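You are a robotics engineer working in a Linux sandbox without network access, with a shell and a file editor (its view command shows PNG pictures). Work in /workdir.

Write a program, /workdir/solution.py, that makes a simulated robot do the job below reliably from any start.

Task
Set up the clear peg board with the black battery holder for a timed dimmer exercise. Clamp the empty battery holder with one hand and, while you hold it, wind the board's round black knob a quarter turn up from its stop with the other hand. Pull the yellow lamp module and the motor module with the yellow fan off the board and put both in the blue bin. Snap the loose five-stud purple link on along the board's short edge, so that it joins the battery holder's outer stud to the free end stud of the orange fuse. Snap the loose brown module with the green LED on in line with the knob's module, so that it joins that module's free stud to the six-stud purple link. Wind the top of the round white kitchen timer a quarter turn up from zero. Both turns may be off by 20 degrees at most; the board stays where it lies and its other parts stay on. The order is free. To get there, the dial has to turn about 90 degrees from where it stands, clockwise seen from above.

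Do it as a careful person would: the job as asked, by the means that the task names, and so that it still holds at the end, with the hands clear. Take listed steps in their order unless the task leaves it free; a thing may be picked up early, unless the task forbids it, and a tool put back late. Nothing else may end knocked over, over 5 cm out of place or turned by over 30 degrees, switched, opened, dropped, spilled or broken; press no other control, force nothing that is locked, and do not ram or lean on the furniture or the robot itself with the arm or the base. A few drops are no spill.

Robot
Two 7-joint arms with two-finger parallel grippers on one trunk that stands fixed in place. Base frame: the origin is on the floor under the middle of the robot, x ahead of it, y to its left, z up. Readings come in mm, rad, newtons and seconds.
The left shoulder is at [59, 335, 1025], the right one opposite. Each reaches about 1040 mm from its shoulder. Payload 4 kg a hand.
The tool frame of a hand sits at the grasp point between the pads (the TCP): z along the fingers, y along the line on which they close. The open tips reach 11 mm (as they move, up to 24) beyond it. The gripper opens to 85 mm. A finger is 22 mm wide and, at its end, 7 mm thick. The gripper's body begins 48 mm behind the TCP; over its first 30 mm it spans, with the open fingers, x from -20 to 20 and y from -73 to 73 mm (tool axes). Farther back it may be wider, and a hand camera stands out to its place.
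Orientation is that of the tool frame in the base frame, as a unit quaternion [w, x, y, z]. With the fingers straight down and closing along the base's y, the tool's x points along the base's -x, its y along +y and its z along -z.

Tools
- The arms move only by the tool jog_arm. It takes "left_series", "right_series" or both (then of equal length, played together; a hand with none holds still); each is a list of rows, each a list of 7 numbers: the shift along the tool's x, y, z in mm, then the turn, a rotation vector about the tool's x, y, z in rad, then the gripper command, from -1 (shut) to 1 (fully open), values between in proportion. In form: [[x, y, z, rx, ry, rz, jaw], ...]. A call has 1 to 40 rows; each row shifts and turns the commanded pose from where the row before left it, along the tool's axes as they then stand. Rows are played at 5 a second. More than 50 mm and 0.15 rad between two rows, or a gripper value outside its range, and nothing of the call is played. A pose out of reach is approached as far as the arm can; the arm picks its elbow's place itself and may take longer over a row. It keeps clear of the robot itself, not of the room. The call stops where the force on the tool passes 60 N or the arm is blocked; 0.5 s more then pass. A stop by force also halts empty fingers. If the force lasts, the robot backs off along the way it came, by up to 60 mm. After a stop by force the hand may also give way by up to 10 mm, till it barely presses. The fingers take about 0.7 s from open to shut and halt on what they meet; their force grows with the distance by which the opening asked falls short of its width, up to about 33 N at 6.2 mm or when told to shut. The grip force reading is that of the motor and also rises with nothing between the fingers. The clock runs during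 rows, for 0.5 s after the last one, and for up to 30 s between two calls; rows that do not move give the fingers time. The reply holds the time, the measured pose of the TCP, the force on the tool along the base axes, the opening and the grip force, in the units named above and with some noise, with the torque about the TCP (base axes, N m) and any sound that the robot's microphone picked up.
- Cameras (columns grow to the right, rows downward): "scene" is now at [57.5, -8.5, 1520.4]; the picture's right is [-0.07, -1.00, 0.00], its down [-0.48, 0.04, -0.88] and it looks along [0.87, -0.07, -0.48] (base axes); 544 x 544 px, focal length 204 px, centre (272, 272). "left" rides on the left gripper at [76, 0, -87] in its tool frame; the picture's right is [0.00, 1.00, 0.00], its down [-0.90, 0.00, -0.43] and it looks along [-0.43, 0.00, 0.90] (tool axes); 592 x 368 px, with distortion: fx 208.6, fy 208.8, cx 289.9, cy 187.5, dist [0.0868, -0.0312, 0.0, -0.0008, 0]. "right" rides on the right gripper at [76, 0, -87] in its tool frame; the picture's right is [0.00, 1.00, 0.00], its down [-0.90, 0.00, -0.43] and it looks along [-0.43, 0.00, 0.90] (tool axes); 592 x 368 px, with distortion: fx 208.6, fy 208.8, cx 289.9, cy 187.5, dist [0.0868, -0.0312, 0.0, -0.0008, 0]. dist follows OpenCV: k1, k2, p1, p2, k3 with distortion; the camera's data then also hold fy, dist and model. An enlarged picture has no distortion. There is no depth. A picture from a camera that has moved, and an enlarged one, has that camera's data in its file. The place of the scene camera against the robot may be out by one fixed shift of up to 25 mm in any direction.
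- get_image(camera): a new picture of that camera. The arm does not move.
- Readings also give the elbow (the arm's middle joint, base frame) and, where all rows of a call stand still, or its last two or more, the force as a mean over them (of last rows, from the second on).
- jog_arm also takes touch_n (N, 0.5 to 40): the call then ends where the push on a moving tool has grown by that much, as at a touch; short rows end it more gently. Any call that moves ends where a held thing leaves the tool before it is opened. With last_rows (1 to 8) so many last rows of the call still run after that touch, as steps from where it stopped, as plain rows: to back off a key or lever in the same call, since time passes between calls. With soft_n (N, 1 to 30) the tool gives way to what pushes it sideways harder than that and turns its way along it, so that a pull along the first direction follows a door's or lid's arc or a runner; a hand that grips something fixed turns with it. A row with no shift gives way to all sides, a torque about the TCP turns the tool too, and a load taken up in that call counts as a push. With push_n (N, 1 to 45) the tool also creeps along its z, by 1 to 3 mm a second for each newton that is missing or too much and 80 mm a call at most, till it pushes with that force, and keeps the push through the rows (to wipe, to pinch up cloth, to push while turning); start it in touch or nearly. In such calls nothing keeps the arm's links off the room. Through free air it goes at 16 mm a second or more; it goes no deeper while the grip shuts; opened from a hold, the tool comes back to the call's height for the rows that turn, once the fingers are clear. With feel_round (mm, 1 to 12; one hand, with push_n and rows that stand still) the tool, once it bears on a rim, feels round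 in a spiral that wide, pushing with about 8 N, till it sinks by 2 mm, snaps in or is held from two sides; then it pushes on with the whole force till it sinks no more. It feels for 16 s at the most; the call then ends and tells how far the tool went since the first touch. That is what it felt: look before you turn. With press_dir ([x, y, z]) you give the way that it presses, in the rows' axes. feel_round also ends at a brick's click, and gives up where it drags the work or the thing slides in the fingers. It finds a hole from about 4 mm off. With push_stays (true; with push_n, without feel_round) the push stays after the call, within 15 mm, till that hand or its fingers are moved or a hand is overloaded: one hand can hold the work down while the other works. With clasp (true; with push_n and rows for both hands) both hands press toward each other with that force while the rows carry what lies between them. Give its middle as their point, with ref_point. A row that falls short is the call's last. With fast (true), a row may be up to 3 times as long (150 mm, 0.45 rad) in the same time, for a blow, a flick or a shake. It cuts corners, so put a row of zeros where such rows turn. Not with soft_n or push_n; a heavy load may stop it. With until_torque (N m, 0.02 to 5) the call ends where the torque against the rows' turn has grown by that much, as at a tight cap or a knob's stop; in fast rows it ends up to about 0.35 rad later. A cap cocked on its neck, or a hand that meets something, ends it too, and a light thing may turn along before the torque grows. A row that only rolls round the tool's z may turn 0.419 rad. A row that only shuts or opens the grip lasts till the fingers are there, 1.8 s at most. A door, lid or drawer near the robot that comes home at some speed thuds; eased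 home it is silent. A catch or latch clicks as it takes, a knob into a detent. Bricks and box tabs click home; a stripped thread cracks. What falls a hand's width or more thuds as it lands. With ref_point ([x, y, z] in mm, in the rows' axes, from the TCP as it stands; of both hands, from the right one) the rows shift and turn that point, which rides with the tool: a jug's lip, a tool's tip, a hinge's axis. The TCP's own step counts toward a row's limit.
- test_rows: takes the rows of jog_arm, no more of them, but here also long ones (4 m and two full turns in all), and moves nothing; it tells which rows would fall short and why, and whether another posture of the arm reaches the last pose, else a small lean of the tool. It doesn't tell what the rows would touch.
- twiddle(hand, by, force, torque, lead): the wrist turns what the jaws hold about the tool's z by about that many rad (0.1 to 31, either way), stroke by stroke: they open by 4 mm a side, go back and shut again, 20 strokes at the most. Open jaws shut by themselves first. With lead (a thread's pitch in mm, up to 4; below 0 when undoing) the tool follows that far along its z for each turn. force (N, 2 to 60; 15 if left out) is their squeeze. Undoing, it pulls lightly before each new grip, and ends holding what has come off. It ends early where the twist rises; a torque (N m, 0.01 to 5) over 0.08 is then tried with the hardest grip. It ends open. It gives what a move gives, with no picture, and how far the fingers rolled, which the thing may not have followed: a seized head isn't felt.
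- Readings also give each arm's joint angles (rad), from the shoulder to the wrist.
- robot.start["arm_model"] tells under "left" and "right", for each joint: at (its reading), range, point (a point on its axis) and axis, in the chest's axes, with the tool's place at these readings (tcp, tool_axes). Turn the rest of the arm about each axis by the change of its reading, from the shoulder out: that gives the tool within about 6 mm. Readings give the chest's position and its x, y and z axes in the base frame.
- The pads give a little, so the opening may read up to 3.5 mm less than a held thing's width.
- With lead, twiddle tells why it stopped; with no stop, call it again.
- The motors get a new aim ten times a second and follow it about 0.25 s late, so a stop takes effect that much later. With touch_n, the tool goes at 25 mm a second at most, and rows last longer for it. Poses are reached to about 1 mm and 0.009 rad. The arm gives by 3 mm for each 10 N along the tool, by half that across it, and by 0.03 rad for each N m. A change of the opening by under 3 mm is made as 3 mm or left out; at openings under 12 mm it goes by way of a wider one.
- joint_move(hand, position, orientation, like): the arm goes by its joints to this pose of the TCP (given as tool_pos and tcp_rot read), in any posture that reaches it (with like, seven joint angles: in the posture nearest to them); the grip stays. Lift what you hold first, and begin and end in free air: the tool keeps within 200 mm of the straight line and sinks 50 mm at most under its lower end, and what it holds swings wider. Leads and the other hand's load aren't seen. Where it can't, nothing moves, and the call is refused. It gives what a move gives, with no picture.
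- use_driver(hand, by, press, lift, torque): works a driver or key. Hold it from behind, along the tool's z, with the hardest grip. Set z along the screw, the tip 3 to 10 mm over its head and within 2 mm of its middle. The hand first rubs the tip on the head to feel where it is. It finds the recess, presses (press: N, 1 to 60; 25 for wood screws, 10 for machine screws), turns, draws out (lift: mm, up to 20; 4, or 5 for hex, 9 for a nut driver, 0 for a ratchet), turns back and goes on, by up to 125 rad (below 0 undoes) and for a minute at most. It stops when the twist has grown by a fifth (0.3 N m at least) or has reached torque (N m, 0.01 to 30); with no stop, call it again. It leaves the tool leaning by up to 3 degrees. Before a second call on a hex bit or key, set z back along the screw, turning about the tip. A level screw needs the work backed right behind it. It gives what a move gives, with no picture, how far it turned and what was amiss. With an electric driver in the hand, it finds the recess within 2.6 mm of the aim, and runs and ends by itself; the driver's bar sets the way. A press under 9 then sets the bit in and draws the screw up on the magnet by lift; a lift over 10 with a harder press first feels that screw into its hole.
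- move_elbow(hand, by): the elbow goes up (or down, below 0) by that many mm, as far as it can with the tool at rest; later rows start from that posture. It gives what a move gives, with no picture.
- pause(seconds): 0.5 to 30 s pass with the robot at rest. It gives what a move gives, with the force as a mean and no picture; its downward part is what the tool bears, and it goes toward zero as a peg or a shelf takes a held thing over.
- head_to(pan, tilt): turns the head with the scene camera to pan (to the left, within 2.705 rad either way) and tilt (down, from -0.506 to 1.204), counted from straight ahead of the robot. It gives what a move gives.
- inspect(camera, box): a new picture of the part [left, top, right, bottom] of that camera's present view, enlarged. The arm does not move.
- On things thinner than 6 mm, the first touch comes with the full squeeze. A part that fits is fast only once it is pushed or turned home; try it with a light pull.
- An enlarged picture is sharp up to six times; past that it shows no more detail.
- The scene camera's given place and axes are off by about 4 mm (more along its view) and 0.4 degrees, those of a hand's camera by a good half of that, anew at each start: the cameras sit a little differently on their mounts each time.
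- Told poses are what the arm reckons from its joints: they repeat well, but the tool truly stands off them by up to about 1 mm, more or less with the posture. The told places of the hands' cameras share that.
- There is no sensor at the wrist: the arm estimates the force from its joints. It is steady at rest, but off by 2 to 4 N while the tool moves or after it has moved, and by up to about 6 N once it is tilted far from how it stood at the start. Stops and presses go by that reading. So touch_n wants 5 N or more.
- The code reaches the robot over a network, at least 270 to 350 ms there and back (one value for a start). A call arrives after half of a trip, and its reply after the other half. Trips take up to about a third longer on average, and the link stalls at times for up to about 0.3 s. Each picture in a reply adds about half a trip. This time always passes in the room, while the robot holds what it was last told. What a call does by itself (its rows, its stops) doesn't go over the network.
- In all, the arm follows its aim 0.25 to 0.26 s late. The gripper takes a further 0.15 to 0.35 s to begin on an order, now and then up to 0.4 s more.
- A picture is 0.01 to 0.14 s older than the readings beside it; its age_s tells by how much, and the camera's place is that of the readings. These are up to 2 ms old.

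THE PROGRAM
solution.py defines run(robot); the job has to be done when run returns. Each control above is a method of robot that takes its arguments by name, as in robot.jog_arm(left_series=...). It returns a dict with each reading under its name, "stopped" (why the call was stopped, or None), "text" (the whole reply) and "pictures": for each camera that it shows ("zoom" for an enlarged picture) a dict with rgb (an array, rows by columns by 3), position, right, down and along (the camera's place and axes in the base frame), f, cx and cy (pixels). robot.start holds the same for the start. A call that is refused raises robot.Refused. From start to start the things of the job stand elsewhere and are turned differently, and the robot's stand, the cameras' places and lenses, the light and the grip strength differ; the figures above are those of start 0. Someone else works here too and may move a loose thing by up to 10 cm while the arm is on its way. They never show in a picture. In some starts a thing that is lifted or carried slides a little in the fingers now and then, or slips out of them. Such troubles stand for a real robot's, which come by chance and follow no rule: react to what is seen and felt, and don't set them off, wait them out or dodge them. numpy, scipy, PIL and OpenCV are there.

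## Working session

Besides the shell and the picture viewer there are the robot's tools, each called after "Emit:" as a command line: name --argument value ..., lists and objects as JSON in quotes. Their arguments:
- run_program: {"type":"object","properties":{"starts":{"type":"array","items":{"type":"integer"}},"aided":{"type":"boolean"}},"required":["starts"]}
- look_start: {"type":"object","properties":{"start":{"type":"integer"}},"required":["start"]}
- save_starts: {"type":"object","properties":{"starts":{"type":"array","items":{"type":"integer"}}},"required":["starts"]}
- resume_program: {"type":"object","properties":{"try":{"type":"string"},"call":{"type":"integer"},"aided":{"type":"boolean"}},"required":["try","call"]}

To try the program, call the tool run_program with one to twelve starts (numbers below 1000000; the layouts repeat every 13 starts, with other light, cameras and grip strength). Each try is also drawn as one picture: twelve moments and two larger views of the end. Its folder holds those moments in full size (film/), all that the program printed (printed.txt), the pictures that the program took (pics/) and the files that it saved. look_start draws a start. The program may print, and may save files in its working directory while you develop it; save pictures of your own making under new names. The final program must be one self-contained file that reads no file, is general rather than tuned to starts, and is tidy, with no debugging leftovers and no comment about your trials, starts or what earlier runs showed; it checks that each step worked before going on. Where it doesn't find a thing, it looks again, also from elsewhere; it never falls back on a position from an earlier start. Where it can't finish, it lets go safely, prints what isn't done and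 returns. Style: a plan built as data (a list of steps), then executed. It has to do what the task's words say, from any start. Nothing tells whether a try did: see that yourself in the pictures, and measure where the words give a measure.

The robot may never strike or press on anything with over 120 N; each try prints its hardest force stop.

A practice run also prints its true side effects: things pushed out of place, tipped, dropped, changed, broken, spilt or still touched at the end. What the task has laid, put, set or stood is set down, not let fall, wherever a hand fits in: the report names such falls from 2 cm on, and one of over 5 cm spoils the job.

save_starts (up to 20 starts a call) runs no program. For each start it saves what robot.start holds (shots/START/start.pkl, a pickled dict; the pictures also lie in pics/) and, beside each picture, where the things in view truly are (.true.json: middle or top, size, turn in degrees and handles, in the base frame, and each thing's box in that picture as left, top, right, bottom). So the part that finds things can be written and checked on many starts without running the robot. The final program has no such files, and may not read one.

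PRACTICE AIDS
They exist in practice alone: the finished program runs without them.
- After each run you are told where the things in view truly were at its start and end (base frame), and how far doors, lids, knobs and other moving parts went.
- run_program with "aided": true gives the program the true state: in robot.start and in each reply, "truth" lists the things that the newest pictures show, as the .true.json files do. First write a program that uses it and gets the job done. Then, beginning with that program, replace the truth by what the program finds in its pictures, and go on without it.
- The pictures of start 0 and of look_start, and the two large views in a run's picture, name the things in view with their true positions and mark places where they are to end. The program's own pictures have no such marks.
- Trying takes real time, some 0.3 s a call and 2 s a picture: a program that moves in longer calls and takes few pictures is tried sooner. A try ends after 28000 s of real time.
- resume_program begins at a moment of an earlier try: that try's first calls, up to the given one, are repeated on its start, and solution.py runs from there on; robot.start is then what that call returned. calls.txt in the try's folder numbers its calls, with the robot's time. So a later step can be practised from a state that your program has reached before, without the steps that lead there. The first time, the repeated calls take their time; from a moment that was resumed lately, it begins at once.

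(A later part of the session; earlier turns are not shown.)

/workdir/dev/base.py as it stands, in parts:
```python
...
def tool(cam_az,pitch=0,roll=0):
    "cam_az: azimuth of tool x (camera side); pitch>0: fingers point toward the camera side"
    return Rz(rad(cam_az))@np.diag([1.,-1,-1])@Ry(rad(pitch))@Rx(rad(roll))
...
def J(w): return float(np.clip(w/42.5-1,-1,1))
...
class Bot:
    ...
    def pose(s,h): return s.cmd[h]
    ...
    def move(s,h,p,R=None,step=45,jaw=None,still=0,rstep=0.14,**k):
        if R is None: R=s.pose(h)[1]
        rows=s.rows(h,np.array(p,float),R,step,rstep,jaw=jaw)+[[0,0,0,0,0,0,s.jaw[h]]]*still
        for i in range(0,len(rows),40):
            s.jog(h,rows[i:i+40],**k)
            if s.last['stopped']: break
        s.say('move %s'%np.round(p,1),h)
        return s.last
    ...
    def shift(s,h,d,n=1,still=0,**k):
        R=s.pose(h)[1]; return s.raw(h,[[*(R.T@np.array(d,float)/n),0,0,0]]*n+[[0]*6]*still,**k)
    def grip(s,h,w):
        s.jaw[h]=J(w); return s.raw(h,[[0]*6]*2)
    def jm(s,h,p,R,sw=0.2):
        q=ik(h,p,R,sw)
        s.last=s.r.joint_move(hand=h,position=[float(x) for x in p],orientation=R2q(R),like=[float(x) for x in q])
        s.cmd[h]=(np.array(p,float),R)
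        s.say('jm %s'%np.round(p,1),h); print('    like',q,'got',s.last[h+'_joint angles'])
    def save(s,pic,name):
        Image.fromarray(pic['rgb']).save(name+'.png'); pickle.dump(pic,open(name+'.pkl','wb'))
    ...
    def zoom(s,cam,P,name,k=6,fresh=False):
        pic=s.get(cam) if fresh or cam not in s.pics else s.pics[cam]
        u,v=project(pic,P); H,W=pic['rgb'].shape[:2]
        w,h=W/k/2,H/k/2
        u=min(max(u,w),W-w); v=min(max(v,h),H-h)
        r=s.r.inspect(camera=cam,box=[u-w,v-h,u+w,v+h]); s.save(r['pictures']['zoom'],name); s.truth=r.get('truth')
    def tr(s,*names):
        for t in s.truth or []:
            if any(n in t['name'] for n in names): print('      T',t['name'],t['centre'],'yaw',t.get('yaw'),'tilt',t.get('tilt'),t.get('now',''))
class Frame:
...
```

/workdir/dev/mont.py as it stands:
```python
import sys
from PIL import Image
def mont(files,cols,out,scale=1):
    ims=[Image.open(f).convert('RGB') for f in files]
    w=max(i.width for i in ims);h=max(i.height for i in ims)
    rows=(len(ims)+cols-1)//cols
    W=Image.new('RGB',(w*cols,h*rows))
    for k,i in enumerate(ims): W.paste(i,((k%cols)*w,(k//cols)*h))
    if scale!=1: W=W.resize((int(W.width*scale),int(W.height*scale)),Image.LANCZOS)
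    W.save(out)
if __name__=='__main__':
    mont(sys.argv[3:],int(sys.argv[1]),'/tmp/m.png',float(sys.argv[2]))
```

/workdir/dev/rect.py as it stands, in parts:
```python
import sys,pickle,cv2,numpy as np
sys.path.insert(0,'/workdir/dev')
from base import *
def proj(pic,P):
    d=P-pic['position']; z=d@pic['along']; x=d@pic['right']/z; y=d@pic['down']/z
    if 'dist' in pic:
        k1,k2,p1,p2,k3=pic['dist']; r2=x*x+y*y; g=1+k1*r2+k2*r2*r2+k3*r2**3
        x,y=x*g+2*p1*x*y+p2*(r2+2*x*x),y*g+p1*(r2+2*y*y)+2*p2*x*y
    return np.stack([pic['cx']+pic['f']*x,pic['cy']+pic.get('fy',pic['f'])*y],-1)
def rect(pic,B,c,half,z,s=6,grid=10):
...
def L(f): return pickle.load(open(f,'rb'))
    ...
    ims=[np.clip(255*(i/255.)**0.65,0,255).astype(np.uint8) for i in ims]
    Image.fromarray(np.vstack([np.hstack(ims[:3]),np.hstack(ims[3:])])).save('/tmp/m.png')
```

Emit:
run_program --starts '[11]' --aided true

```text
start 11: the program crashed; ended at 64 s after 30 calls; force stops 0; side effects: none; picture: runs/017_start11/film.png
truly, at the start (base frame, mm): battery holder middle [590.0, 168.0, 915.0], turned -90.0 degrees; dimmer knob middle [485.0, 28.0, 924.0], turned to 0.0 degrees (shut 0.0, open 270.0); lamp module middle [541.0, 84.0, 928.0], turned -90.0 degrees; spares bin middle [766.0, 292.0, 962.0], turned 6.0 degrees; fan motor middle [541.0, -28.0, 929.0], turned -90.0 degrees; practice board middle [541.0, 70.0, 904.0], turned -90.0 degrees; dial middle [764.0, -139.0, 948.0], turned to 0.0 degrees (shut 0.0, open 355.0); medium link middle [457.0, 112.0, 917.0], turned -90.0 degrees; fuse module middle [457.0, 168.0, 910.0], turned -90.0 degrees; lamp switch module middle [485.0, 84.0, 910.0], turned -90.0 degrees; green led module middle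 [441.0, -150.0, 906.0], turned 0.0 degrees; fan middle [541.0, -28.0, 950.0], turned to -0.0 degrees (shut 0.0, open 360.0); medium link middle [457.0, 0.0, 917.0], turned -90.0 degrees; fan key middle [485.0, -28.0, 920.0], slid to -0.0 (shut 0.0, open 3.0); dimmer module middle [485.0, 28.0, 911.0], turned -90.0 degrees; push key module middle [485.0, -28.0, 911.0], turned -90.0 degrees
truly, at the end (base frame, mm): battery holder middle [590.0, 168.0, 915.0], turned -90.0 degrees; dimmer knob middle [485.0, 28.0, 924.0], turned to 0.0 degrees (shut 0.0, open 270.0); lamp module middle [541.0, 84.0, 928.0], turned -90.0 degrees; spares bin middle [766.0, 292.0, 962.0], turned 6.0 degrees; fan motor middle [541.0, -28.0, 929.0], turned -90.0 degrees; practice board middle [541.0, 70.0, 904.0], turned -90.0 degrees; dial middle [764.0, -139.0, 948.0], turned to 0.0 degrees (shut 0.0, open 355.0); battery middle [491.0, -392.0, 911.0], turned -4.0 degrees; battery middle [507.0, -354.0, 911.0], turned 2.0 degrees; resistor module middle [752.0, 343.0, 909.0], turned -167.0 degrees; battery tray middle [499.0, -335.0, 910.0], turned 0.0 degrees; battery middle [506.0, -316.0, 911.0], turned 2.0 degrees; long link middle [756.0, 379.0, 909.0], turned -180.0 degrees; desk lamp plug middle [986.0, 360.0, 1060.0], turned -90.0 degrees; battery middle [497.0, -278.0, 911.0], turned 0.0 degrees; back bay spring middle [609.0, 194.0, 920.0], slid to -0.0 (shut 0.0, open 3.0)
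truly, parts that move: dimmer knob turns from 0 (shut) to 270 (open) degrees: 0 at the start, 0 to 0 on the way, 0 at the end; dial turns from 0 (shut) to 355 (open) degrees: 0 at the start, 0 to 0 on the way, 0 at the end; fan turns from 0 (shut) to 360 (open) degrees: -0 at the start, -0 to -0 on the way, -0 at the end; fan key slides from 0 (shut) to 3 (open) mm: -0 at the start, -0 to -0 on the way, -0 at the end; front bay spring slides from 0 (shut) to 3 (open) mm: -0 at the start, -0 to -0 on the way, -0 at the end; back bay spring slides from 0 (shut) to 3 (open) mm: -0 at the start, -0 to -0 on the way, -0 at the end
9.7 jm [ 480. -150. 1080.] r p=[479.9, -150.0, 1080.5] F=[0.0, 0.0, -0.8] T=[0.03, -0.06, -0.32] w=85.1 g=0.1  
    like [ 0.12  0.37 -0.44  1.32  0.16  1.48 -0.54] got [0.124, 0.386, -0.431, 1.302, 0.155, 1.489, -0.538]
21.8 jm [ 480  170 1190] l p=[480.5, 170.2, 1190.0] F=[-2.3, 0.9, -2.6] T=[-0.49, -0.42, 0.62] w=85.1 g=0.0  
    like [-0.6   0.34 -0.5   1.52 -0.88  1.53 -1.31] got [-0.585, 0.353, -0.469, 1.504, -0.878, 1.531, -1.3]
24.4 move [ 480. -150. 1080.] r p=[479.9, -150.0, 1079.9] F=[-0.4, -0.2, -0.6] T=[-0.03, -0.16, -0.16] w=22.6 g=0.0  
28.2 move [ 480. -150. 1080.] r p=[480.0, -149.8, 1080.0] F=[-0.7, -0.8, 0.8] T=[0.17, -0.35, -0.1] w=22.6 g=0.1  
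32.1 move [ 480. -150. 1080.] r p=[479.8, -150.0, 1080.2] F=[-0.2, 0.0, -0.2] T=[-0.09, -0.17, -0.25] w=22.6 g=0.1  
35.3 move [ 480. -150. 1080.] r p=[479.8, -150.0, 1080.3] F=[-0.2, 0.0, -0.1] T=[-0.09, -0.18, -0.25] w=40.3 g=0.0  
38.8 move [ 480. -150. 1080.] r p=[479.8, -150.0, 1080.3] F=[-0.2, 0.0, -0.1] T=[-0.09, -0.19, -0.25] w=84.7 g=0.1  
44.8 move [ 480. -150. 1080.] r p=[479.7, -149.9, 1079.6] F=[0.5, -0.8, -2.1] T=[0.21, -0.18, -0.2] w=22.9 g=0.1  
48.6 move [ 480. -150. 1080.] r p=[480.2, -150.1, 1079.8] F=[0.4, 0.3, 0.1] T=[0.15, 0.01, -0.17] w=22.9 g=0.1  
52.5 move [ 400 -400 1100] r p=[400.8, -400.0, 1099.9] F=[-1.1, -0.1, 0.1] T=[0.2, -0.3, -0.22] w=22.9 g=0.1  
57.5 jm [ 560  250 1150] l p=[560.0, 250.1, 1150.3] F=[-0.7, -0.1, -3.3] T=[0.07, -0.55, 0.26] w=85.1 g=0.0  
    like [-1.44  0.13 -1.87  1.85  0.66  0.68 -0.76] got [-1.269, 0.084, -1.595, 1.813, 0.506, 0.621, -0.599]
62.9 jm [ 760  290 1130] l p=[759.8, 290.0, 1129.3] F=[-1.1, 0.4, -3.4] T=[-0.1, -0.48, 0.03] w=85.1 g=0.1  
    like [-0.03  0.68 -0.27  0.72  0.23  1.32 -0.15] got [-0.024, 0.681, -0.257, 0.728, 0.229, 1.312, -0.152]
Traceback (most recent call last):
  File "solution.py", line 121, in run
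    b.jm('left',p,R)
    ~~~~^^^^^^^^^^^^
  File "solution.py", line 83, in jm
    s.last=s.r.joint_move(hand=h,position=[float(x) for x in p],orientation=R2q(R),like=[float(x) for x in q])
                                                                                                           ^
TypeError: 'NoneType' object is not iterable
```

```bash
cd /workdir; d=runs/017_start11; cat $d/printed.txt | cut -c1-200; python3 dev/mont.py 3 0.9 $d/g*.png $d/bin?.png
```

```text
9.7 jm [ 480. -150. 1080.] r p=[479.9, -150.0, 1080.5] F=[0.0, 0.0, -0.8] T=[0.03, -0.06, -0.32] w=85.1 g=0.1  
    like [ 0.12  0.37 -0.44  1.32  0.16  1.48 -0.54] got [0.124, 0.386, -0.431, 1.302, 0.155, 1.489, -0.538]
21.8 jm [ 480  170 1190] l p=[480.5, 170.2, 1190.0] F=[-2.3, 0.9, -2.6] T=[-0.49, -0.42, 0.62] w=85.1 g=0.0  
    like [-0.6   0.34 -0.5   1.52 -0.88  1.53 -1.31] got [-0.585, 0.353, -0.469, 1.504, -0.878, 1.531, -1.3]
24.4 move [ 480. -150. 1080.] r p=[479.9, -150.0, 1079.9] F=[-0.4, -0.2, -0.6] T=[-0.03, -0.16, -0.16] w=22.6 g=0.0  
28.2 move [ 480. -150. 1080.] r p=[480.0, -149.8, 1080.0] F=[-0.7, -0.8, 0.8] T=[0.17, -0.35, -0.1] w=22.6 g=0.1  
32.1 move [ 480. -150. 1080.] r p=[479.8, -150.0, 1080.2] F=[-0.2, 0.0, -0.2] T=[-0.09, -0.17, -0.25] w=22.6 g=0.1  
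35.3 move [ 480. -150. 1080.] r p=[479.8, -150.0, 1080.3] F=[-0.2, 0.0, -0.1] T=[-0.09, -0.18, -0.25] w=40.3 g=0.0  
38.8 move [ 480. -150. 1080.] r p=[479.8, -150.0, 1080.3] F=[-0.2, 0.0, -0.1] T=[-0.09, -0.19, -0.25] w=84.7 g=0.1  
44.8 move [ 480. -150. 1080.] r p=[479.7, -149.9, 1079.6] F=[0.5, -0.8, -2.1] T=[0.21, -0.18, -0.2] w=22.9 g=0.1  
48.6 move [ 480. -150. 1080.] r p=[480.2, -150.1, 1079.8] F=[0.4, 0.3, 0.1] T=[0.15, 0.01, -0.17] w=22.9 g=0.1  
52.5 move [ 400 -400 1100] r p=[400.8, -400.0, 1099.9] F=[-1.1, -0.1, 0.1] T=[0.2, -0.3, -0.22] w=22.9 g=0.1  
57.5 jm [ 560  250 1150] l p=[560.0, 250.1, 1150.3] F=[-0.7, -0.1, -3.3] T=[0.07, -0.55, 0.26] w=85.1 g=0.0  
    like [-1.44  0.13 -1.87  1.85  0.66  0.68 -0.76] got [-1.269, 0.084, -1.595, 1.813, 0.506, 0.621, -0.599]
62.9 jm [ 760  290 1130] l p=[759.8, 290.0, 1129.3] F=[-1.1, 0.4, -3.4] T=[-0.1, -0.48, 0.03] w=85.1 g=0.1  
    like [-0.03  0.68 -0.27  0.72  0.23  1.32 -0.15] got [-0.024, 0.681, -0.257, 0.728, 0.229, 1.312, -0.152]
Traceback (most recent call last):
  File "solution.py", line 121, in run
    b.jm('left',p,R)
    ~~~~^^^^^^^^^^^^
  File "solution.py", line 83, in jm
    s.last=s.r.joint_move(hand=h,position=[float(x) for x in p],orientation=R2q(R),like=[float(x) for x in q])
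                                                                                                           ^
TypeError: 'NoneType' object is not iterable
```

```bash
cd /workdir; cat > /tmp/g.py <<'EOF'
import sys; sys.path.insert(0,'/workdir/dev')
from rect import *
d='/workdir/runs/017_start11/'
def view(name,axis,off=0,s=2.6):
    pic=L(d+name+'.pkl'); p,R=L(d+name+'.pose')
    a=np.arange(-120,120,1/s); z=np.arange(-260,40,1/s)
    A,Z=np.meshgrid(a,z)
    P=p+A[...,None]*R[:,axis]+Z[...,None]*R[:,2]+off*R[:,1-axis]
    uv=proj(pic,P).astype(np.float32)
    im=cv2.remap(pic['rgb'],uv[...,0]-0.5,uv[...,1]-0.5,cv2.INTER_CUBIC)
    im=np.clip(255*(im/255.)**0.6,0,255).astype(np.uint8)
    o=im.copy()
    for g in range(-120,121,20):
        u=int((g+120)*s); cv2.line(o,(u,0),(u,9999),(255,0,0) if g==0 else (0,255,255),1); cv2.putText(im,str(g),(u+2,12),0,0.4,(255,0,0)); cv2.putText(o,str(g),(u+2,12),0,0.4,(255,0,0))
    for g in range(-260,41,20):
        v=int((g+260)*s); cv2.line(o,(0,v),(9999,v),(255,0,0) if g==0 else (0,255,255),1); cv2.putText(im,str(g),(2,v-2),0,0.4,(255,0,0)); cv2.putText(o,str(g),(2,v-2),0,0.4,(255,0,0))
    return cv2.addWeighted(im,0.6,o,0.4,0)
Image.fromarray(np.vstack([np.hstack([view('g0_22',0),view('g90_22',1),view('g-90_22',1)]),np.hstack([view('g90_40',1),view('g90_85',1),view('g-45_22',0)])])).save('/tmp/m.png')
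EOF
python3 /tmp/g.py; cp /tmp/m.png /tmp/m2.png; python3 dev/mont.py 2 1.3 runs/017_start11/bin?.png
```

```text
(no output)
```

View /tmp/m2.png

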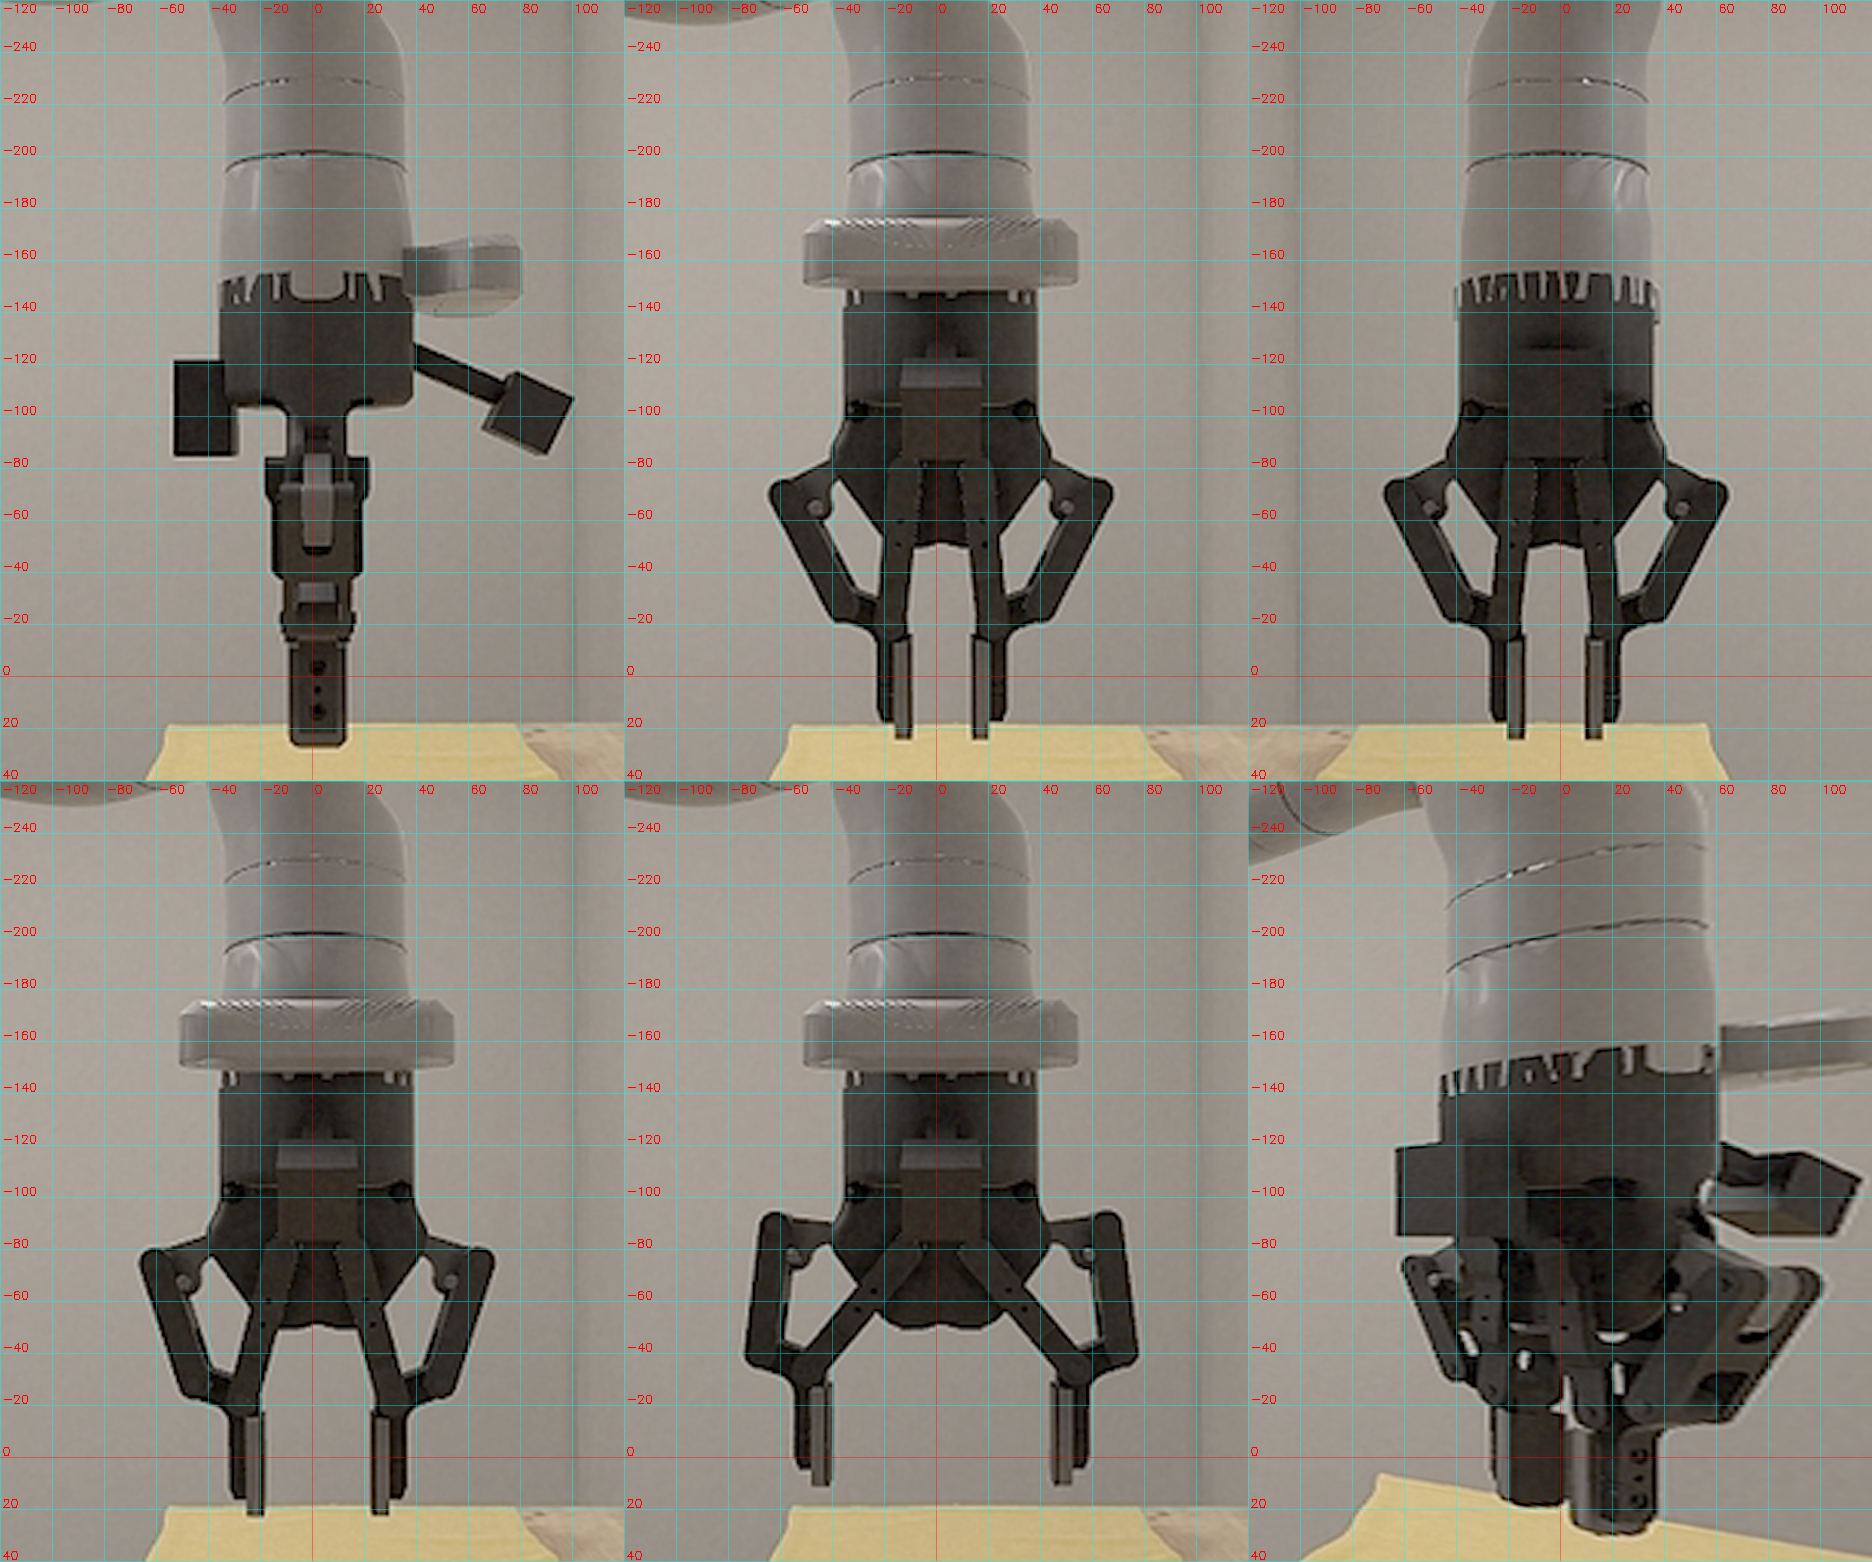

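View /tmp/m.png

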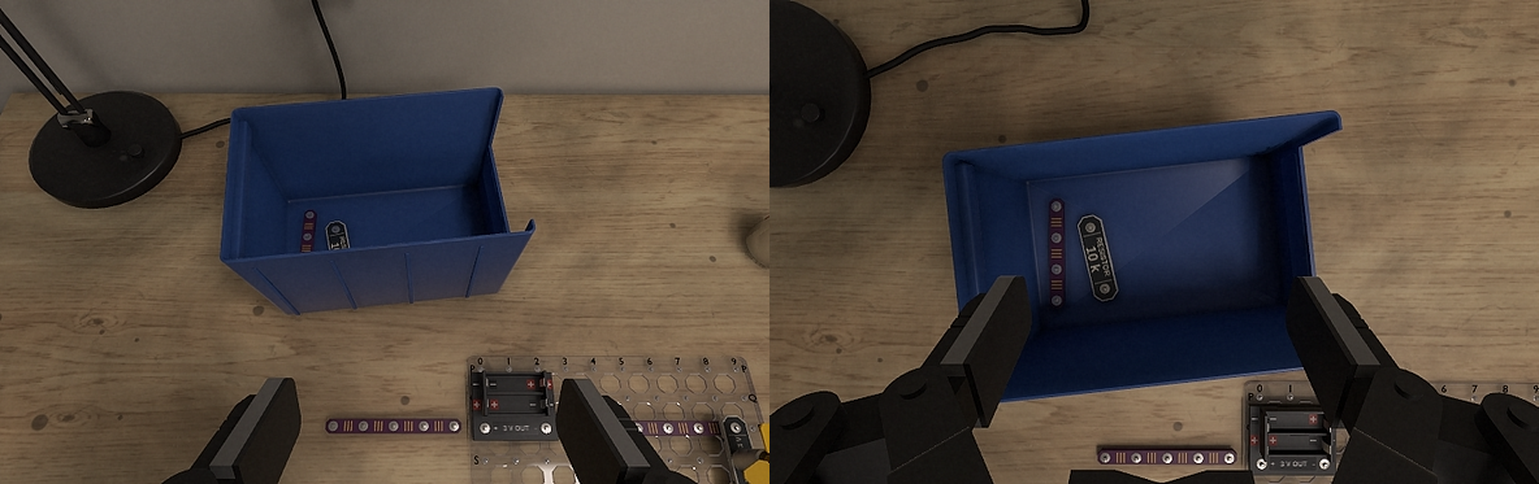

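```bash
cd /workdir; cat > /tmp/g.py <<'EOF'
import sys; sys.path.insert(0,'/workdir/dev')
from rect import *
d='/workdir/runs/017_start11/'
B=Frame(766,292,6)
ims=[[rect(L(d+f'bin{k}.pkl'),B,(0,0),(90,135),z,s=3) for z in (904,965,990,1025)] for k in (0,1)]
ims=[[np.clip(255*(i/255.)**0.5,0,255).astype(np.uint8) for i in r] for r in ims]
Image.fromarray(np.vstack([np.hstack(r) for r in ims])).save('/tmp/m.png')
EOF
python3 /tmp/g.py
```

```text
(no output)
```

View /tmp/m.png

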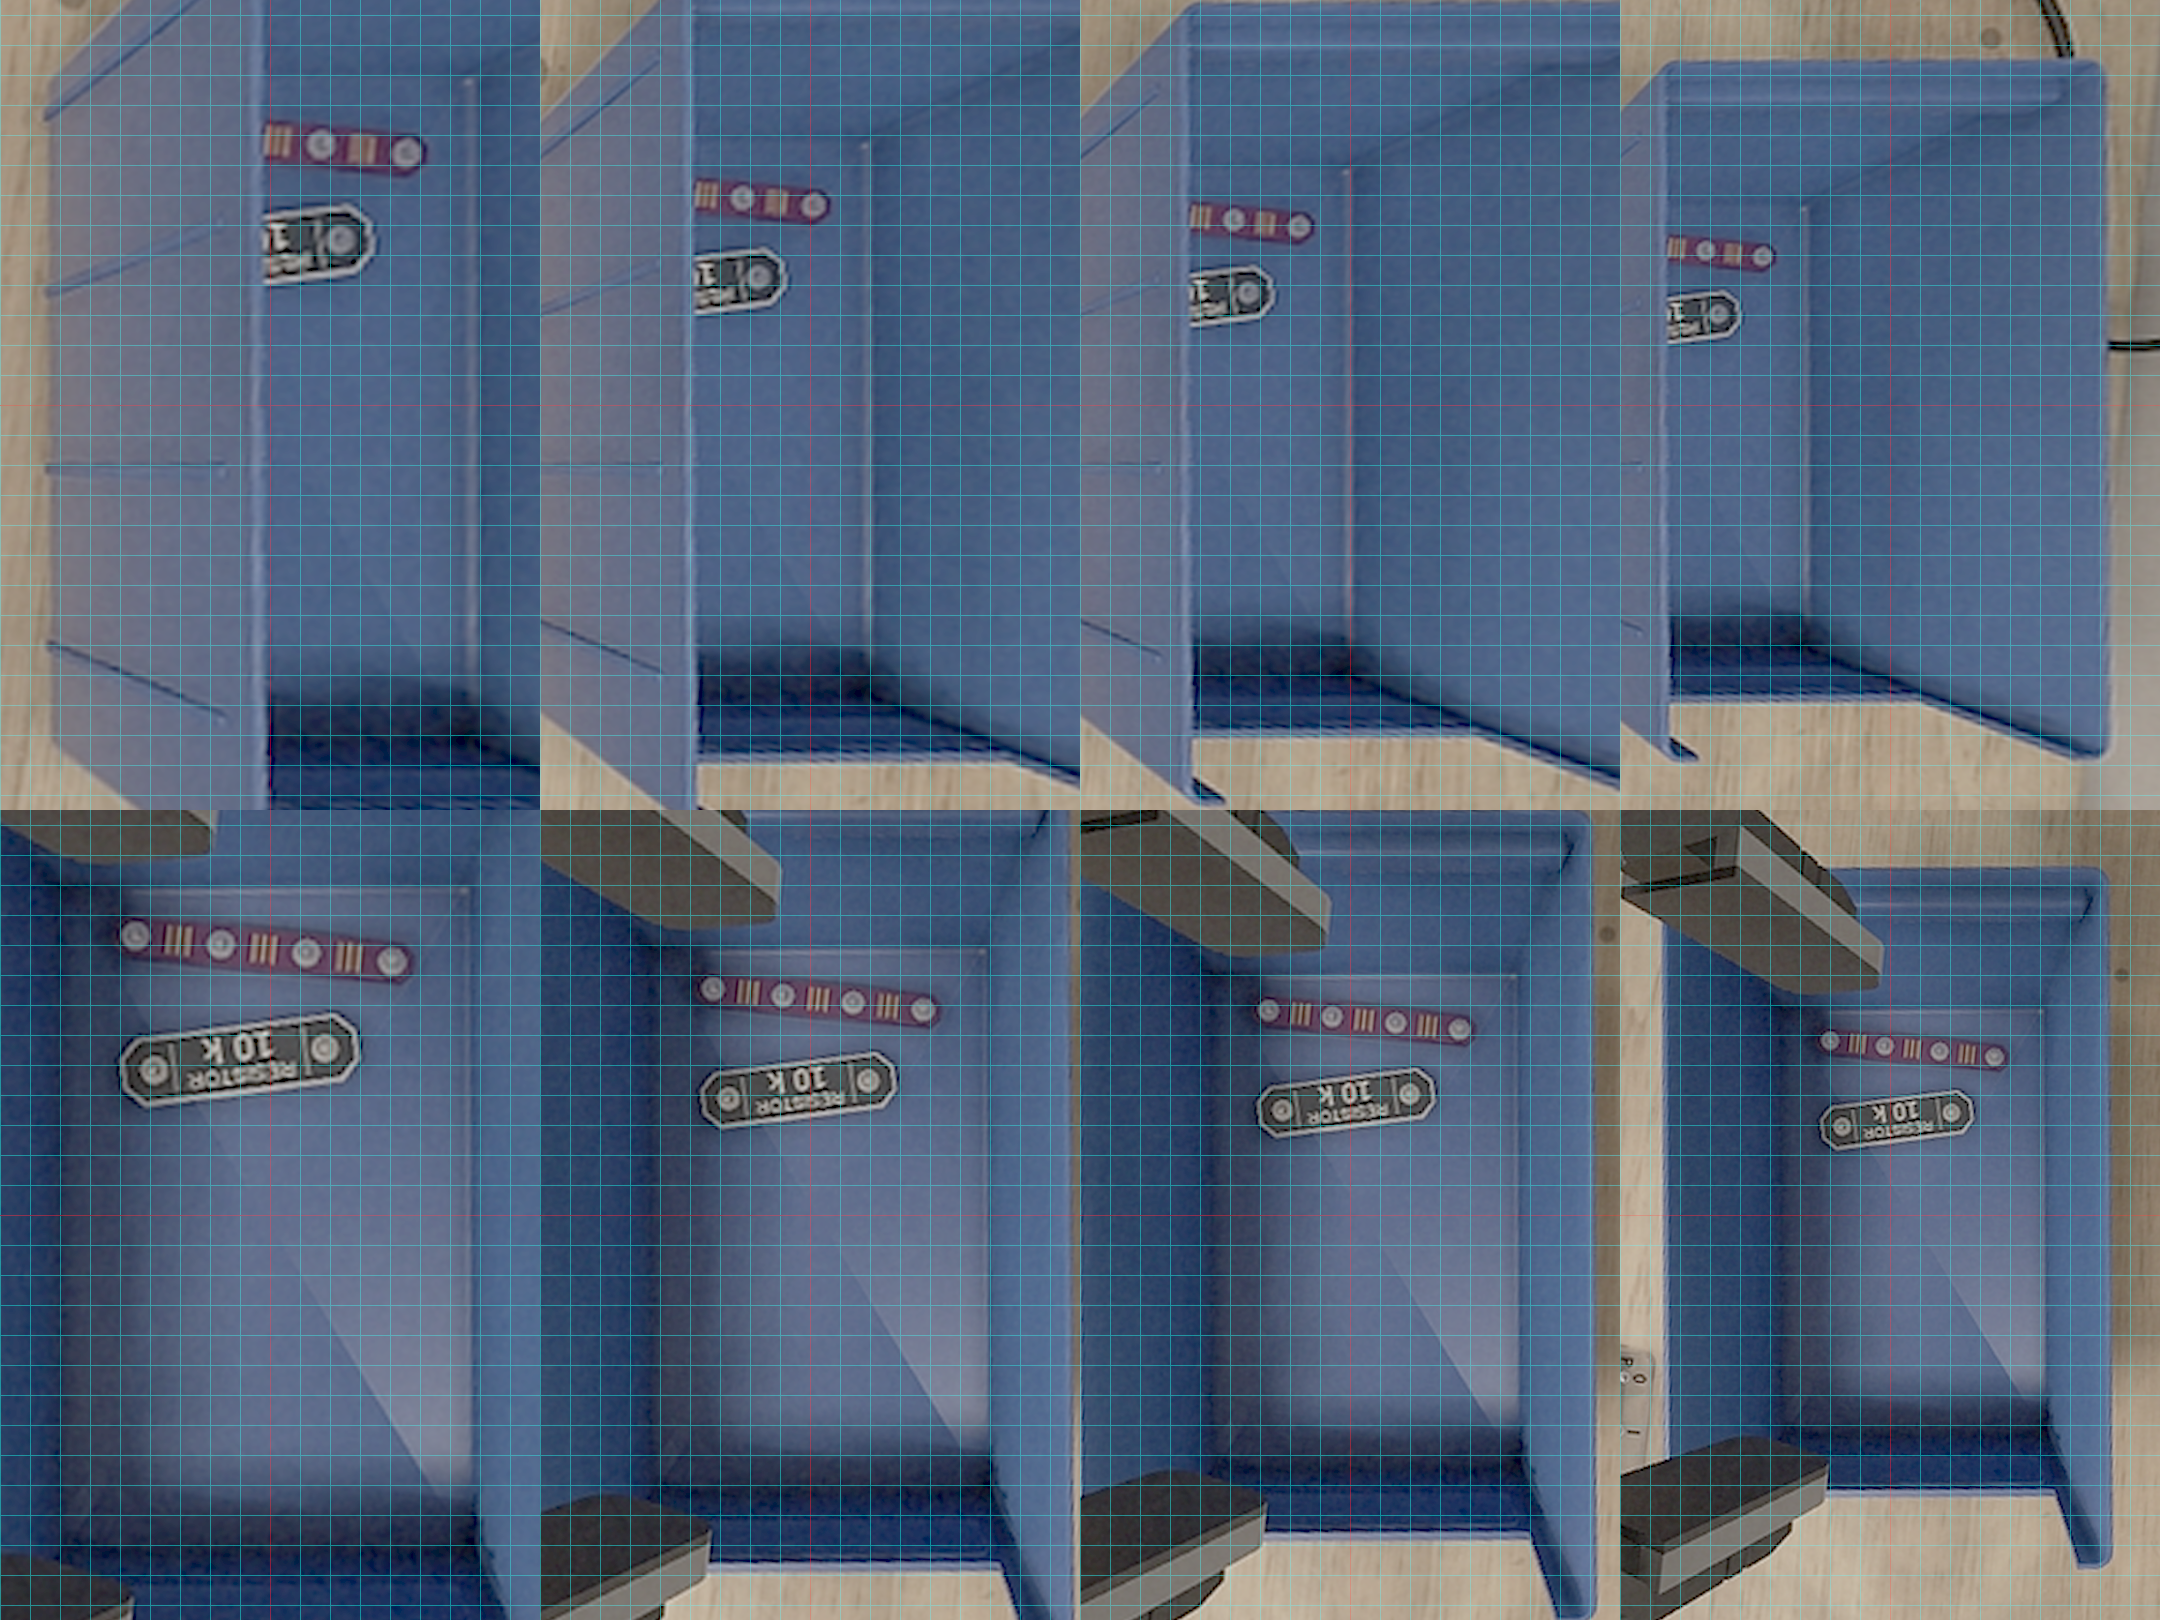

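```bash
cd /workdir; cat dev/base.py > solution.py; cat >> solution.py <<'EOF'
def run(robot):
    b=Bot(robot); B=Frame(541,70,-90); N=Frame(766,292,6)
    b.move('right',[350,-400,1200],None)
    h='left'
    R=tool(0)
    b.jm(h,B(-14,0,1000),R)
    b.move(h,B(-14,0,980),R,jaw=J(34),still=3)
    b.move(h,B(-14,0,935),step=5,touch_n=6)
    b.grip(h,0)
    b.shift(h,[0,0,30],n=10)
    b.move(h,B(-14,0,1100))
    b.zoom(h,b.pose(h)[0]-[0,0,20],'in0',1.5,True); b.tr('lamp mod')
    b.move(h,[730,280,1100],tool(6,5))
    b.move(h,[730,280,962],step=10,touch_n=6)
    b.zoom(h,b.pose(h)[0]-[0,0,20],'in1',1.5,True); b.tr('lamp mod')
    b.grip(h,34)
    b.zoom(h,b.pose(h)[0]-[0,0,20],'in2',1.5,True); b.tr('lamp mod')
    b.move(h,[730,280,1100],step=20)
    R=tool(0)
    b.move(h,B(98,15,1050),R)
    b.move(h,B(98,15,980),R,jaw=J(32),still=3)
    b.move(h,B(98,15,936),step=5,touch_n=6)
    b.grip(h,0)
    b.shift(h,[0,0,30],n=10)
    b.move(h,B(98,15,1100))
    b.zoom(h,b.pose(h)[0]-[0,0,20],'f0',1.5,True); b.tr('fan')
    R=tool(96,45)
    b.move(h,[600,200,1150],R)
    b.move(h,N(0,-20,1120),R)
    b.move(h,N(0,-20,1000),step=10,touch_n=6)
    b.move(h,N(0,-20,930),step=2,touch_n=5)
    b.zoom(h,b.pose(h)[0]-[0,0,20],'f1',1.5,True); b.tr('fan')
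    b.grip(h,40)
    b.zoom(h,b.pose(h)[0]-[0,0,20],'f2',1.5,True); b.tr('fan')
    b.move(h,N(0,-20,1120),step=20)
    b.zoom(h,N(0,0,920),'f3',1.5,True); b.tr('fan','lamp mod')
EOF
```

```text
(no output)
```

Emit:
run_program --starts '[11]' --aided true

```text
start 11: the program ran to its end; ended at 70 s after 37 calls; force stops 0; side effects: lamp was dropped, not set down; fan motor was dropped, not set down; lamp module was let fall 12 cm into its place; fan motor was let fall 10 cm into its place; picture: runs/018_start11/film.png
truly, at the start (base frame, mm): battery holder middle [590.0, 168.0, 915.0], turned -90.0 degrees; dimmer knob middle [485.0, 28.0, 924.0], turned to 0.0 degrees (shut 0.0, open 270.0); lamp module middle [541.0, 84.0, 928.0], turned -90.0 degrees; spares bin middle [766.0, 292.0, 962.0], turned 6.0 degrees; fan motor middle [541.0, -28.0, 929.0], turned -90.0 degrees; practice board middle [541.0, 70.0, 904.0], turned -90.0 degrees; dial middle [764.0, -139.0, 948.0], turned to 0.0 degrees (shut 0.0, open 355.0); medium link middle [457.0, 112.0, 917.0], turned -90.0 degrees; fuse module middle [457.0, 168.0, 910.0], turned -90.0 degrees; lamp switch module middle [485.0, 84.0, 910.0], turned -90.0 degrees; green led module middle [441.0, -150.0, 906.0], turned 0.0 degrees; fan middle [541.0, -28.0, 950.0], turned to -0.0 degrees (shut 0.0, open 360.0); medium link middle [457.0, 0.0, 917.0], turned -90.0 degrees; fan key middle [485.0, -28.0, 920.0], slid to -0.0 (shut 0.0, open 3.0); dimmer module middle [485.0, 28.0, 911.0], turned -90.0 degrees; push key module middle [485.0, -28.0, 911.0], turned -90.0 degrees
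truly, at the end (base frame, mm): battery holder middle [589.0, 168.0, 915.0], turned -90.0 degrees; dimmer knob middle [484.0, 28.0, 924.0], turned to 0.0 degrees (shut 0.0, open 270.0); lamp module middle [785.0, 305.0, 913.0], turned -88.0 degrees; spares bin middle [778.0, 297.0, 962.0], turned 10.0 degrees; fan motor middle [650.0, 139.0, 930.0], turned -69.0 degrees; practice board middle [540.0, 70.0, 904.0], turned -90.0 degrees; dial middle [764.0, -139.0, 948.0], turned to 0.0 degrees (shut 0.0, open 355.0); fan middle [632.0, 132.0, 920.0], turned to -12.2 degrees (shut 0.0, open 360.0); resistor module middle [761.0, 348.0, 909.0], turned -163.0 degrees; five-stud link middle [571.0, 280.0, 905.0], turned 0.0 degrees; long link middle [763.0, 385.0, 909.0], turned -176.0 degrees; six-stud link middle [568.0, 42.0, 910.0], turned -90.0 degrees; fuse module middle [456.0, 168.0, 910.0], turned -90.0 degrees; lamp switch middle [481.0, 84.0, 917.0], slid to 0.0 (shut 0.0, open 6.0); lamp switch module middle [484.0, 84.0, 910.0], turned -90.0 degrees; desk lamp plug middle [986.0, 360.0, 1060.0], turned -90.0 degrees
truly, parts that move: dimmer knob turns from 0 (shut) to 270 (open) degrees: 0 at the start, 0 to 0 on the way, 0 at the end; dial turns from 0 (shut) to 355 (open) degrees: 0 at the start, 0 to 0 on the way, 0 at the end; fan turns from 0 (shut) to 360 (open) degrees: -0 at the start, -12.2 to -0 on the way, -12.2 at the end; fan key slides from 0 (shut) to 3 (open) mm: -0 at the start, -0 to -0 on the way, -0 at the end; back bay spring slides from 0 (shut) to 3 (open) mm: -0 at the start, -0 to -0 on the way, -0 at the end; front bay spring slides from 0 (shut) to 3 (open) mm: -0 at the start, -0 to -0 on the way, -0 at the end; lamp switch slides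 from 0 (shut) to 6 (open) mm: 0 at the start, 0 to 0 on the way, 0 at the end
 w=34.0 g=0.1  
41.3 move [556. -28. 980.] l p=[555.6, -28.5, 980.7] F=[-0.6, -0.2, -2.0] T=[-0.06, -0.04, 0.07] w=31.1 g=0.0  
43.9 move [556. -28. 936.] l p=[555.5, -28.3, 936.6] F=[-1.4, 0.8, -2.9] T=[0.0, -0.17, -0.07] w=31.1 g=0.0  
45.5 raw [0 0 0 0 0 0] l p=[555.7, -28.3, 936.9] F=[-1.2, 0.7, -2.6] T=[0.02, -0.17, -0.05] w=22.6 g=32.4  
48.3 raw [  0.  -0. -30.   0.   0.   0.] l p=[555.7, -28.3, 966.8] F=[-0.7, 0.5, -2.5] T=[-0.06, -0.15, -0.04] w=22.6 g=32.7  ['heard: pop']
49.8 move [ 556.  -28. 1100.] l p=[556.5, -28.6, 1100.8] F=[-0.8, -0.2, -2.2] T=[-0.14, -0.09, 0.19] w=22.6 g=32.1  
      T fan motor [541.0, -28.0, 1093.0] yaw -90.0 tilt 0 
      T fan [541.0, -28.0, 1115.0] yaw None tilt None -0.0
      T fan key [484.0, -28.0, 920.0] yaw None tilt None -0.0
54.2 move [ 600  200 1150] l p=[587.6, 139.6, 1137.0] F=[0.0, -0.7, -2.5] T=[0.27, 0.13, -0.03] w=22.6 g=32.3  ['left hand out of reach, approached as far as the arm can: row 10 (row 10: joint 6 at its end (1 is at the shoulder); short by 8.0 mm and 0.07 rad)']
55.2 move [ 768.1  272.1 1120. ] l p=[595.9, 147.1, 1134.4] F=[0.1, 0.0, -2.8] T=[0.12, 0.2, -0.08] w=22.6 g=33.1  ['left hand out of reach, approached as far as the arm can: row 1 (row 1: joint 6 at its end (1 is at the shoulder); short by 34.0 mm and 0.07 rad)']
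62.9 move [ 768.1  272.1 1000. ] l p=[706.1, 226.8, 1052.5] F=[0.4, 1.2, -1.3] T=[0.19, -0.02, -0.09] w=22.6 g=33.0 STOP ['left hand out of reach, approached as far as the arm can: row 18 (row 18: joint 4, 6 at its end (1 is at the shoulder); short by 10.0 mm and 0.0 rad)']
64.4 move [768.1 272.1 930. ] l p=[706.0, 226.1, 1052.7] F=[-0.4, 0.7, -1.9] T=[0.19, 0.0, -0.11] w=22.6 g=32.3 STOP 
      T fan motor [701.0, 219.0, 1037.0] yaw -18.0 tilt 37 
      T fan [699.0, 206.0, 1054.0] yaw None tilt None -0.1
67.0 raw [0 0 0 0 0 0] l p=[706.0, 226.1, 1052.7] F=[-0.5, 0.3, -2.5] T=[0.19, 0.03, -0.09] w=40.0 g=0.0  
      T fan motor [650.0, 139.0, 930.0] yaw -69.0 tilt 118 
      T fan [632.0, 132.0, 920.0] yaw None tilt None -12.2
69.2 move [ 768.1  272.1 1120. ] l p=[705.8, 226.3, 1054.4] F=[-1.5, 0.3, -1.8] T=[-0.03, -0.12, -0.32] w=40.0 g=0.1  ['left hand out of reach, approached as far as the arm can: row 1 (row 1: joint 4, 6 at its end (1 is at the shoulder); short by 16.0 mm and 0.0 rad)']
      T lamp module [785.0, 305.0, 913.0] yaw -88.0 tilt 104 
      T fan motor [650.0, 139.0, 930.0] yaw -69.0 tilt 118 
      T fan [632.0, 132.0, 920.0] yaw None tilt None -12.2
```

```bash
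cd /workdir; d=runs/018_start11; cat $d/printed.txt | cut -c1-200; python3 dev/mont.py 3 0.9 $d/in?.png $d/f?.png
```

```text
3.9 move [ 350 -400 1200] r p=[350.4, -399.2, 1199.3] F=[-0.8, -0.2, 0.2] T=[0.06, -0.14, -0.28] w=85.1 g=0.1  
14.0 jm [ 541.   84. 1000.] l p=[541.0, 84.6, 1000.2] F=[0.2, -0.8, -0.9] T=[0.12, 0.08, -0.05] w=85.1 g=0.0  
    like [ 0.3   0.6  -0.32  1.2   0.18  1.37 -0.6 ] got [0.314, 0.609, -0.293, 1.183, 0.171, 1.375, -0.59]
16.1 move [541.  84. 980.] l p=[541.2, 84.0, 980.2] F=[-0.9, -1.2, -1.0] T=[0.12, -0.08, 0.06] w=34.4 g=0.1  
18.7 move [541.  84. 935.] l p=[541.2, 84.2, 934.5] F=[-1.6, 0.6, -0.9] T=[-0.1, -0.24, -0.07] w=34.4 g=0.1  
20.3 raw [0 0 0 0 0 0] l p=[541.4, 84.2, 934.9] F=[-1.5, 0.4, -0.4] T=[-0.1, -0.22, -0.06] w=22.6 g=33.1  
23.1 raw [  0.   0. -30.   0.   0.   0.] l p=[540.8, 83.9, 965.1] F=[-1.3, -0.5, 0.4] T=[0.03, -0.16, 0.03] w=22.6 g=32.7  ['heard: pop']
24.8 move [ 541.   84. 1100.] l p=[540.0, 84.3, 1100.7] F=[-1.2, 0.0, -0.7] T=[0.06, -0.29, 0.11] w=22.6 g=33.0  
      T lamp module [540.0, 85.0, 1094.0] yaw -90.0 tilt 0 
28.3 move [ 730  280 1100] l p=[704.8, 254.7, 1099.2] F=[-0.8, -0.5, -0.4] T=[-0.07, -0.1, -0.11] w=22.6 g=32.4  ['left hand out of reach, approached as far as the arm can: row 7 (row 7: joint 4 at it
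31.8 move [730 280 962] l p=[714.4, 264.8, 1046.4] F=[-2.5, -0.1, -0.6] T=[-0.03, -0.34, 0.06] w=22.6 g=33.1 STOP 
      T lamp module [715.0, 265.0, 1040.0] yaw -85.0 tilt 5 
34.4 raw [0 0 0 0 0 0] l p=[714.5, 264.4, 1046.4] F=[-2.0, -0.4, -1.2] T=[-0.05, -0.34, 0.05] w=34.0 g=0.0  
      T lamp module [773.0, 299.0, 913.0] yaw -91.0 tilt 104 
36.8 move [ 730  280 1100] l p=[722.9, 272.7, 1074.6] F=[-0.2, -0.1, -1.3] T=[-0.07, 0.04, -0.01] w=34.0 g=0.1  ['left hand out of reach, approached as far as the arm can: row 2 (row 2: joint 4 at its
39.5 move [ 556.  -28. 1050.] l p=[556.4, -28.2, 1050.8] F=[0.5, 0.4, -1.9] T=[-0.14, 0.0, -0.06] w=34.0 g=0.1  
41.3 move [556. -28. 980.] l p=[555.6, -28.5, 980.7] F=[-0.6, -0.2, -2.0] T=[-0.06, -0.04, 0.07] w=31.1 g=0.0  
43.9 move [556. -28. 936.] l p=[555.5, -28.3, 936.6] F=[-1.4, 0.8, -2.9] T=[0.0, -0.17, -0.07] w=31.1 g=0.0  
45.5 raw [0 0 0 0 0 0] l p=[555.7, -28.3, 936.9] F=[-1.2, 0.7, -2.6] T=[0.02, -0.17, -0.05] w=22.6 g=32.4  
48.3 raw [  0.  -0. -30.   0.   0.   0.] l p=[555.7, -28.3, 966.8] F=[-0.7, 0.5, -2.5] T=[-0.06, -0.15, -0.04] w=22.6 g=32.7  ['heard: pop']
49.8 move [ 556.  -28. 1100.] l p=[556.5, -28.6, 1100.8] F=[-0.8, -0.2, -2.2] T=[-0.14, -0.09, 0.19] w=22.6 g=32.1  
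      T fan motor [541.0, -28.0, 1093.0] yaw -90.0 tilt 0 
      T fan [541.0, -28.0, 1115.0] yaw None tilt None -0.0
      T fan key [484.0, -28.0, 920.0] yaw None tilt None -0.0
54.2 move [ 600  200 1150] l p=[587.6, 139.6, 1137.0] F=[0.0, -0.7, -2.5] T=[0.27, 0.13, -0.03] w=22.6 g=32.3  ['left hand out of reach, approached as far as the arm can: row 10 (row 10: joint 6 at it
55.2 move [ 768.1  272.1 1120. ] l p=[595.9, 147.1, 1134.4] F=[0.1, 0.0, -2.8] T=[0.12, 0.2, -0.08] w=22.6 g=33.1  ['left hand out of reach, approached as far as the arm can: row 1 (row 1: joint 6 at 
62.9 move [ 768.1  272.1 1000. ] l p=[706.1, 226.8, 1052.5] F=[0.4, 1.2, -1.3] T=[0.19, -0.02, -0.09] w=22.6 g=33.0 STOP ['left hand out of reach, approached as far as the arm can: row 18 (row 18: joi
64.4 move [768.1 272.1 930. ] l p=[706.0, 226.1, 1052.7] F=[-0.4, 0.7, -1.9] T=[0.19, 0.0, -0.11] w=22.6 g=32.3 STOP 
      T fan motor [701.0, 219.0, 1037.0] yaw -18.0 tilt 37 
      T fan [699.0, 206.0, 1054.0] yaw None tilt None -0.1
67.0 raw [0 0 0 0 0 0] l p=[706.0, 226.1, 1052.7] F=[-0.5, 0.3, -2.5] T=[0.19, 0.03, -0.09] w=40.0 g=0.0  
      T fan motor [650.0, 139.0, 930.0] yaw -69.0 tilt 118 
      T fan [632.0, 132.0, 920.0] yaw None tilt None -12.2
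69.2 move [ 768.1  272.1 1120. ] l p=[705.8, 226.3, 1054.4] F=[-1.5, 0.3, -1.8] T=[-0.03, -0.12, -0.32] w=40.0 g=0.1  ['left hand out of reach, approached as far as the arm can: row 1 (row 1: joint 4,
      T lamp module [785.0, 305.0, 913.0] yaw -88.0 tilt 104 
      T fan motor [650.0, 139.0, 930.0] yaw -69.0 tilt 118 
      T fan [632.0, 132.0, 920.0] yaw None tilt None -12.2
```

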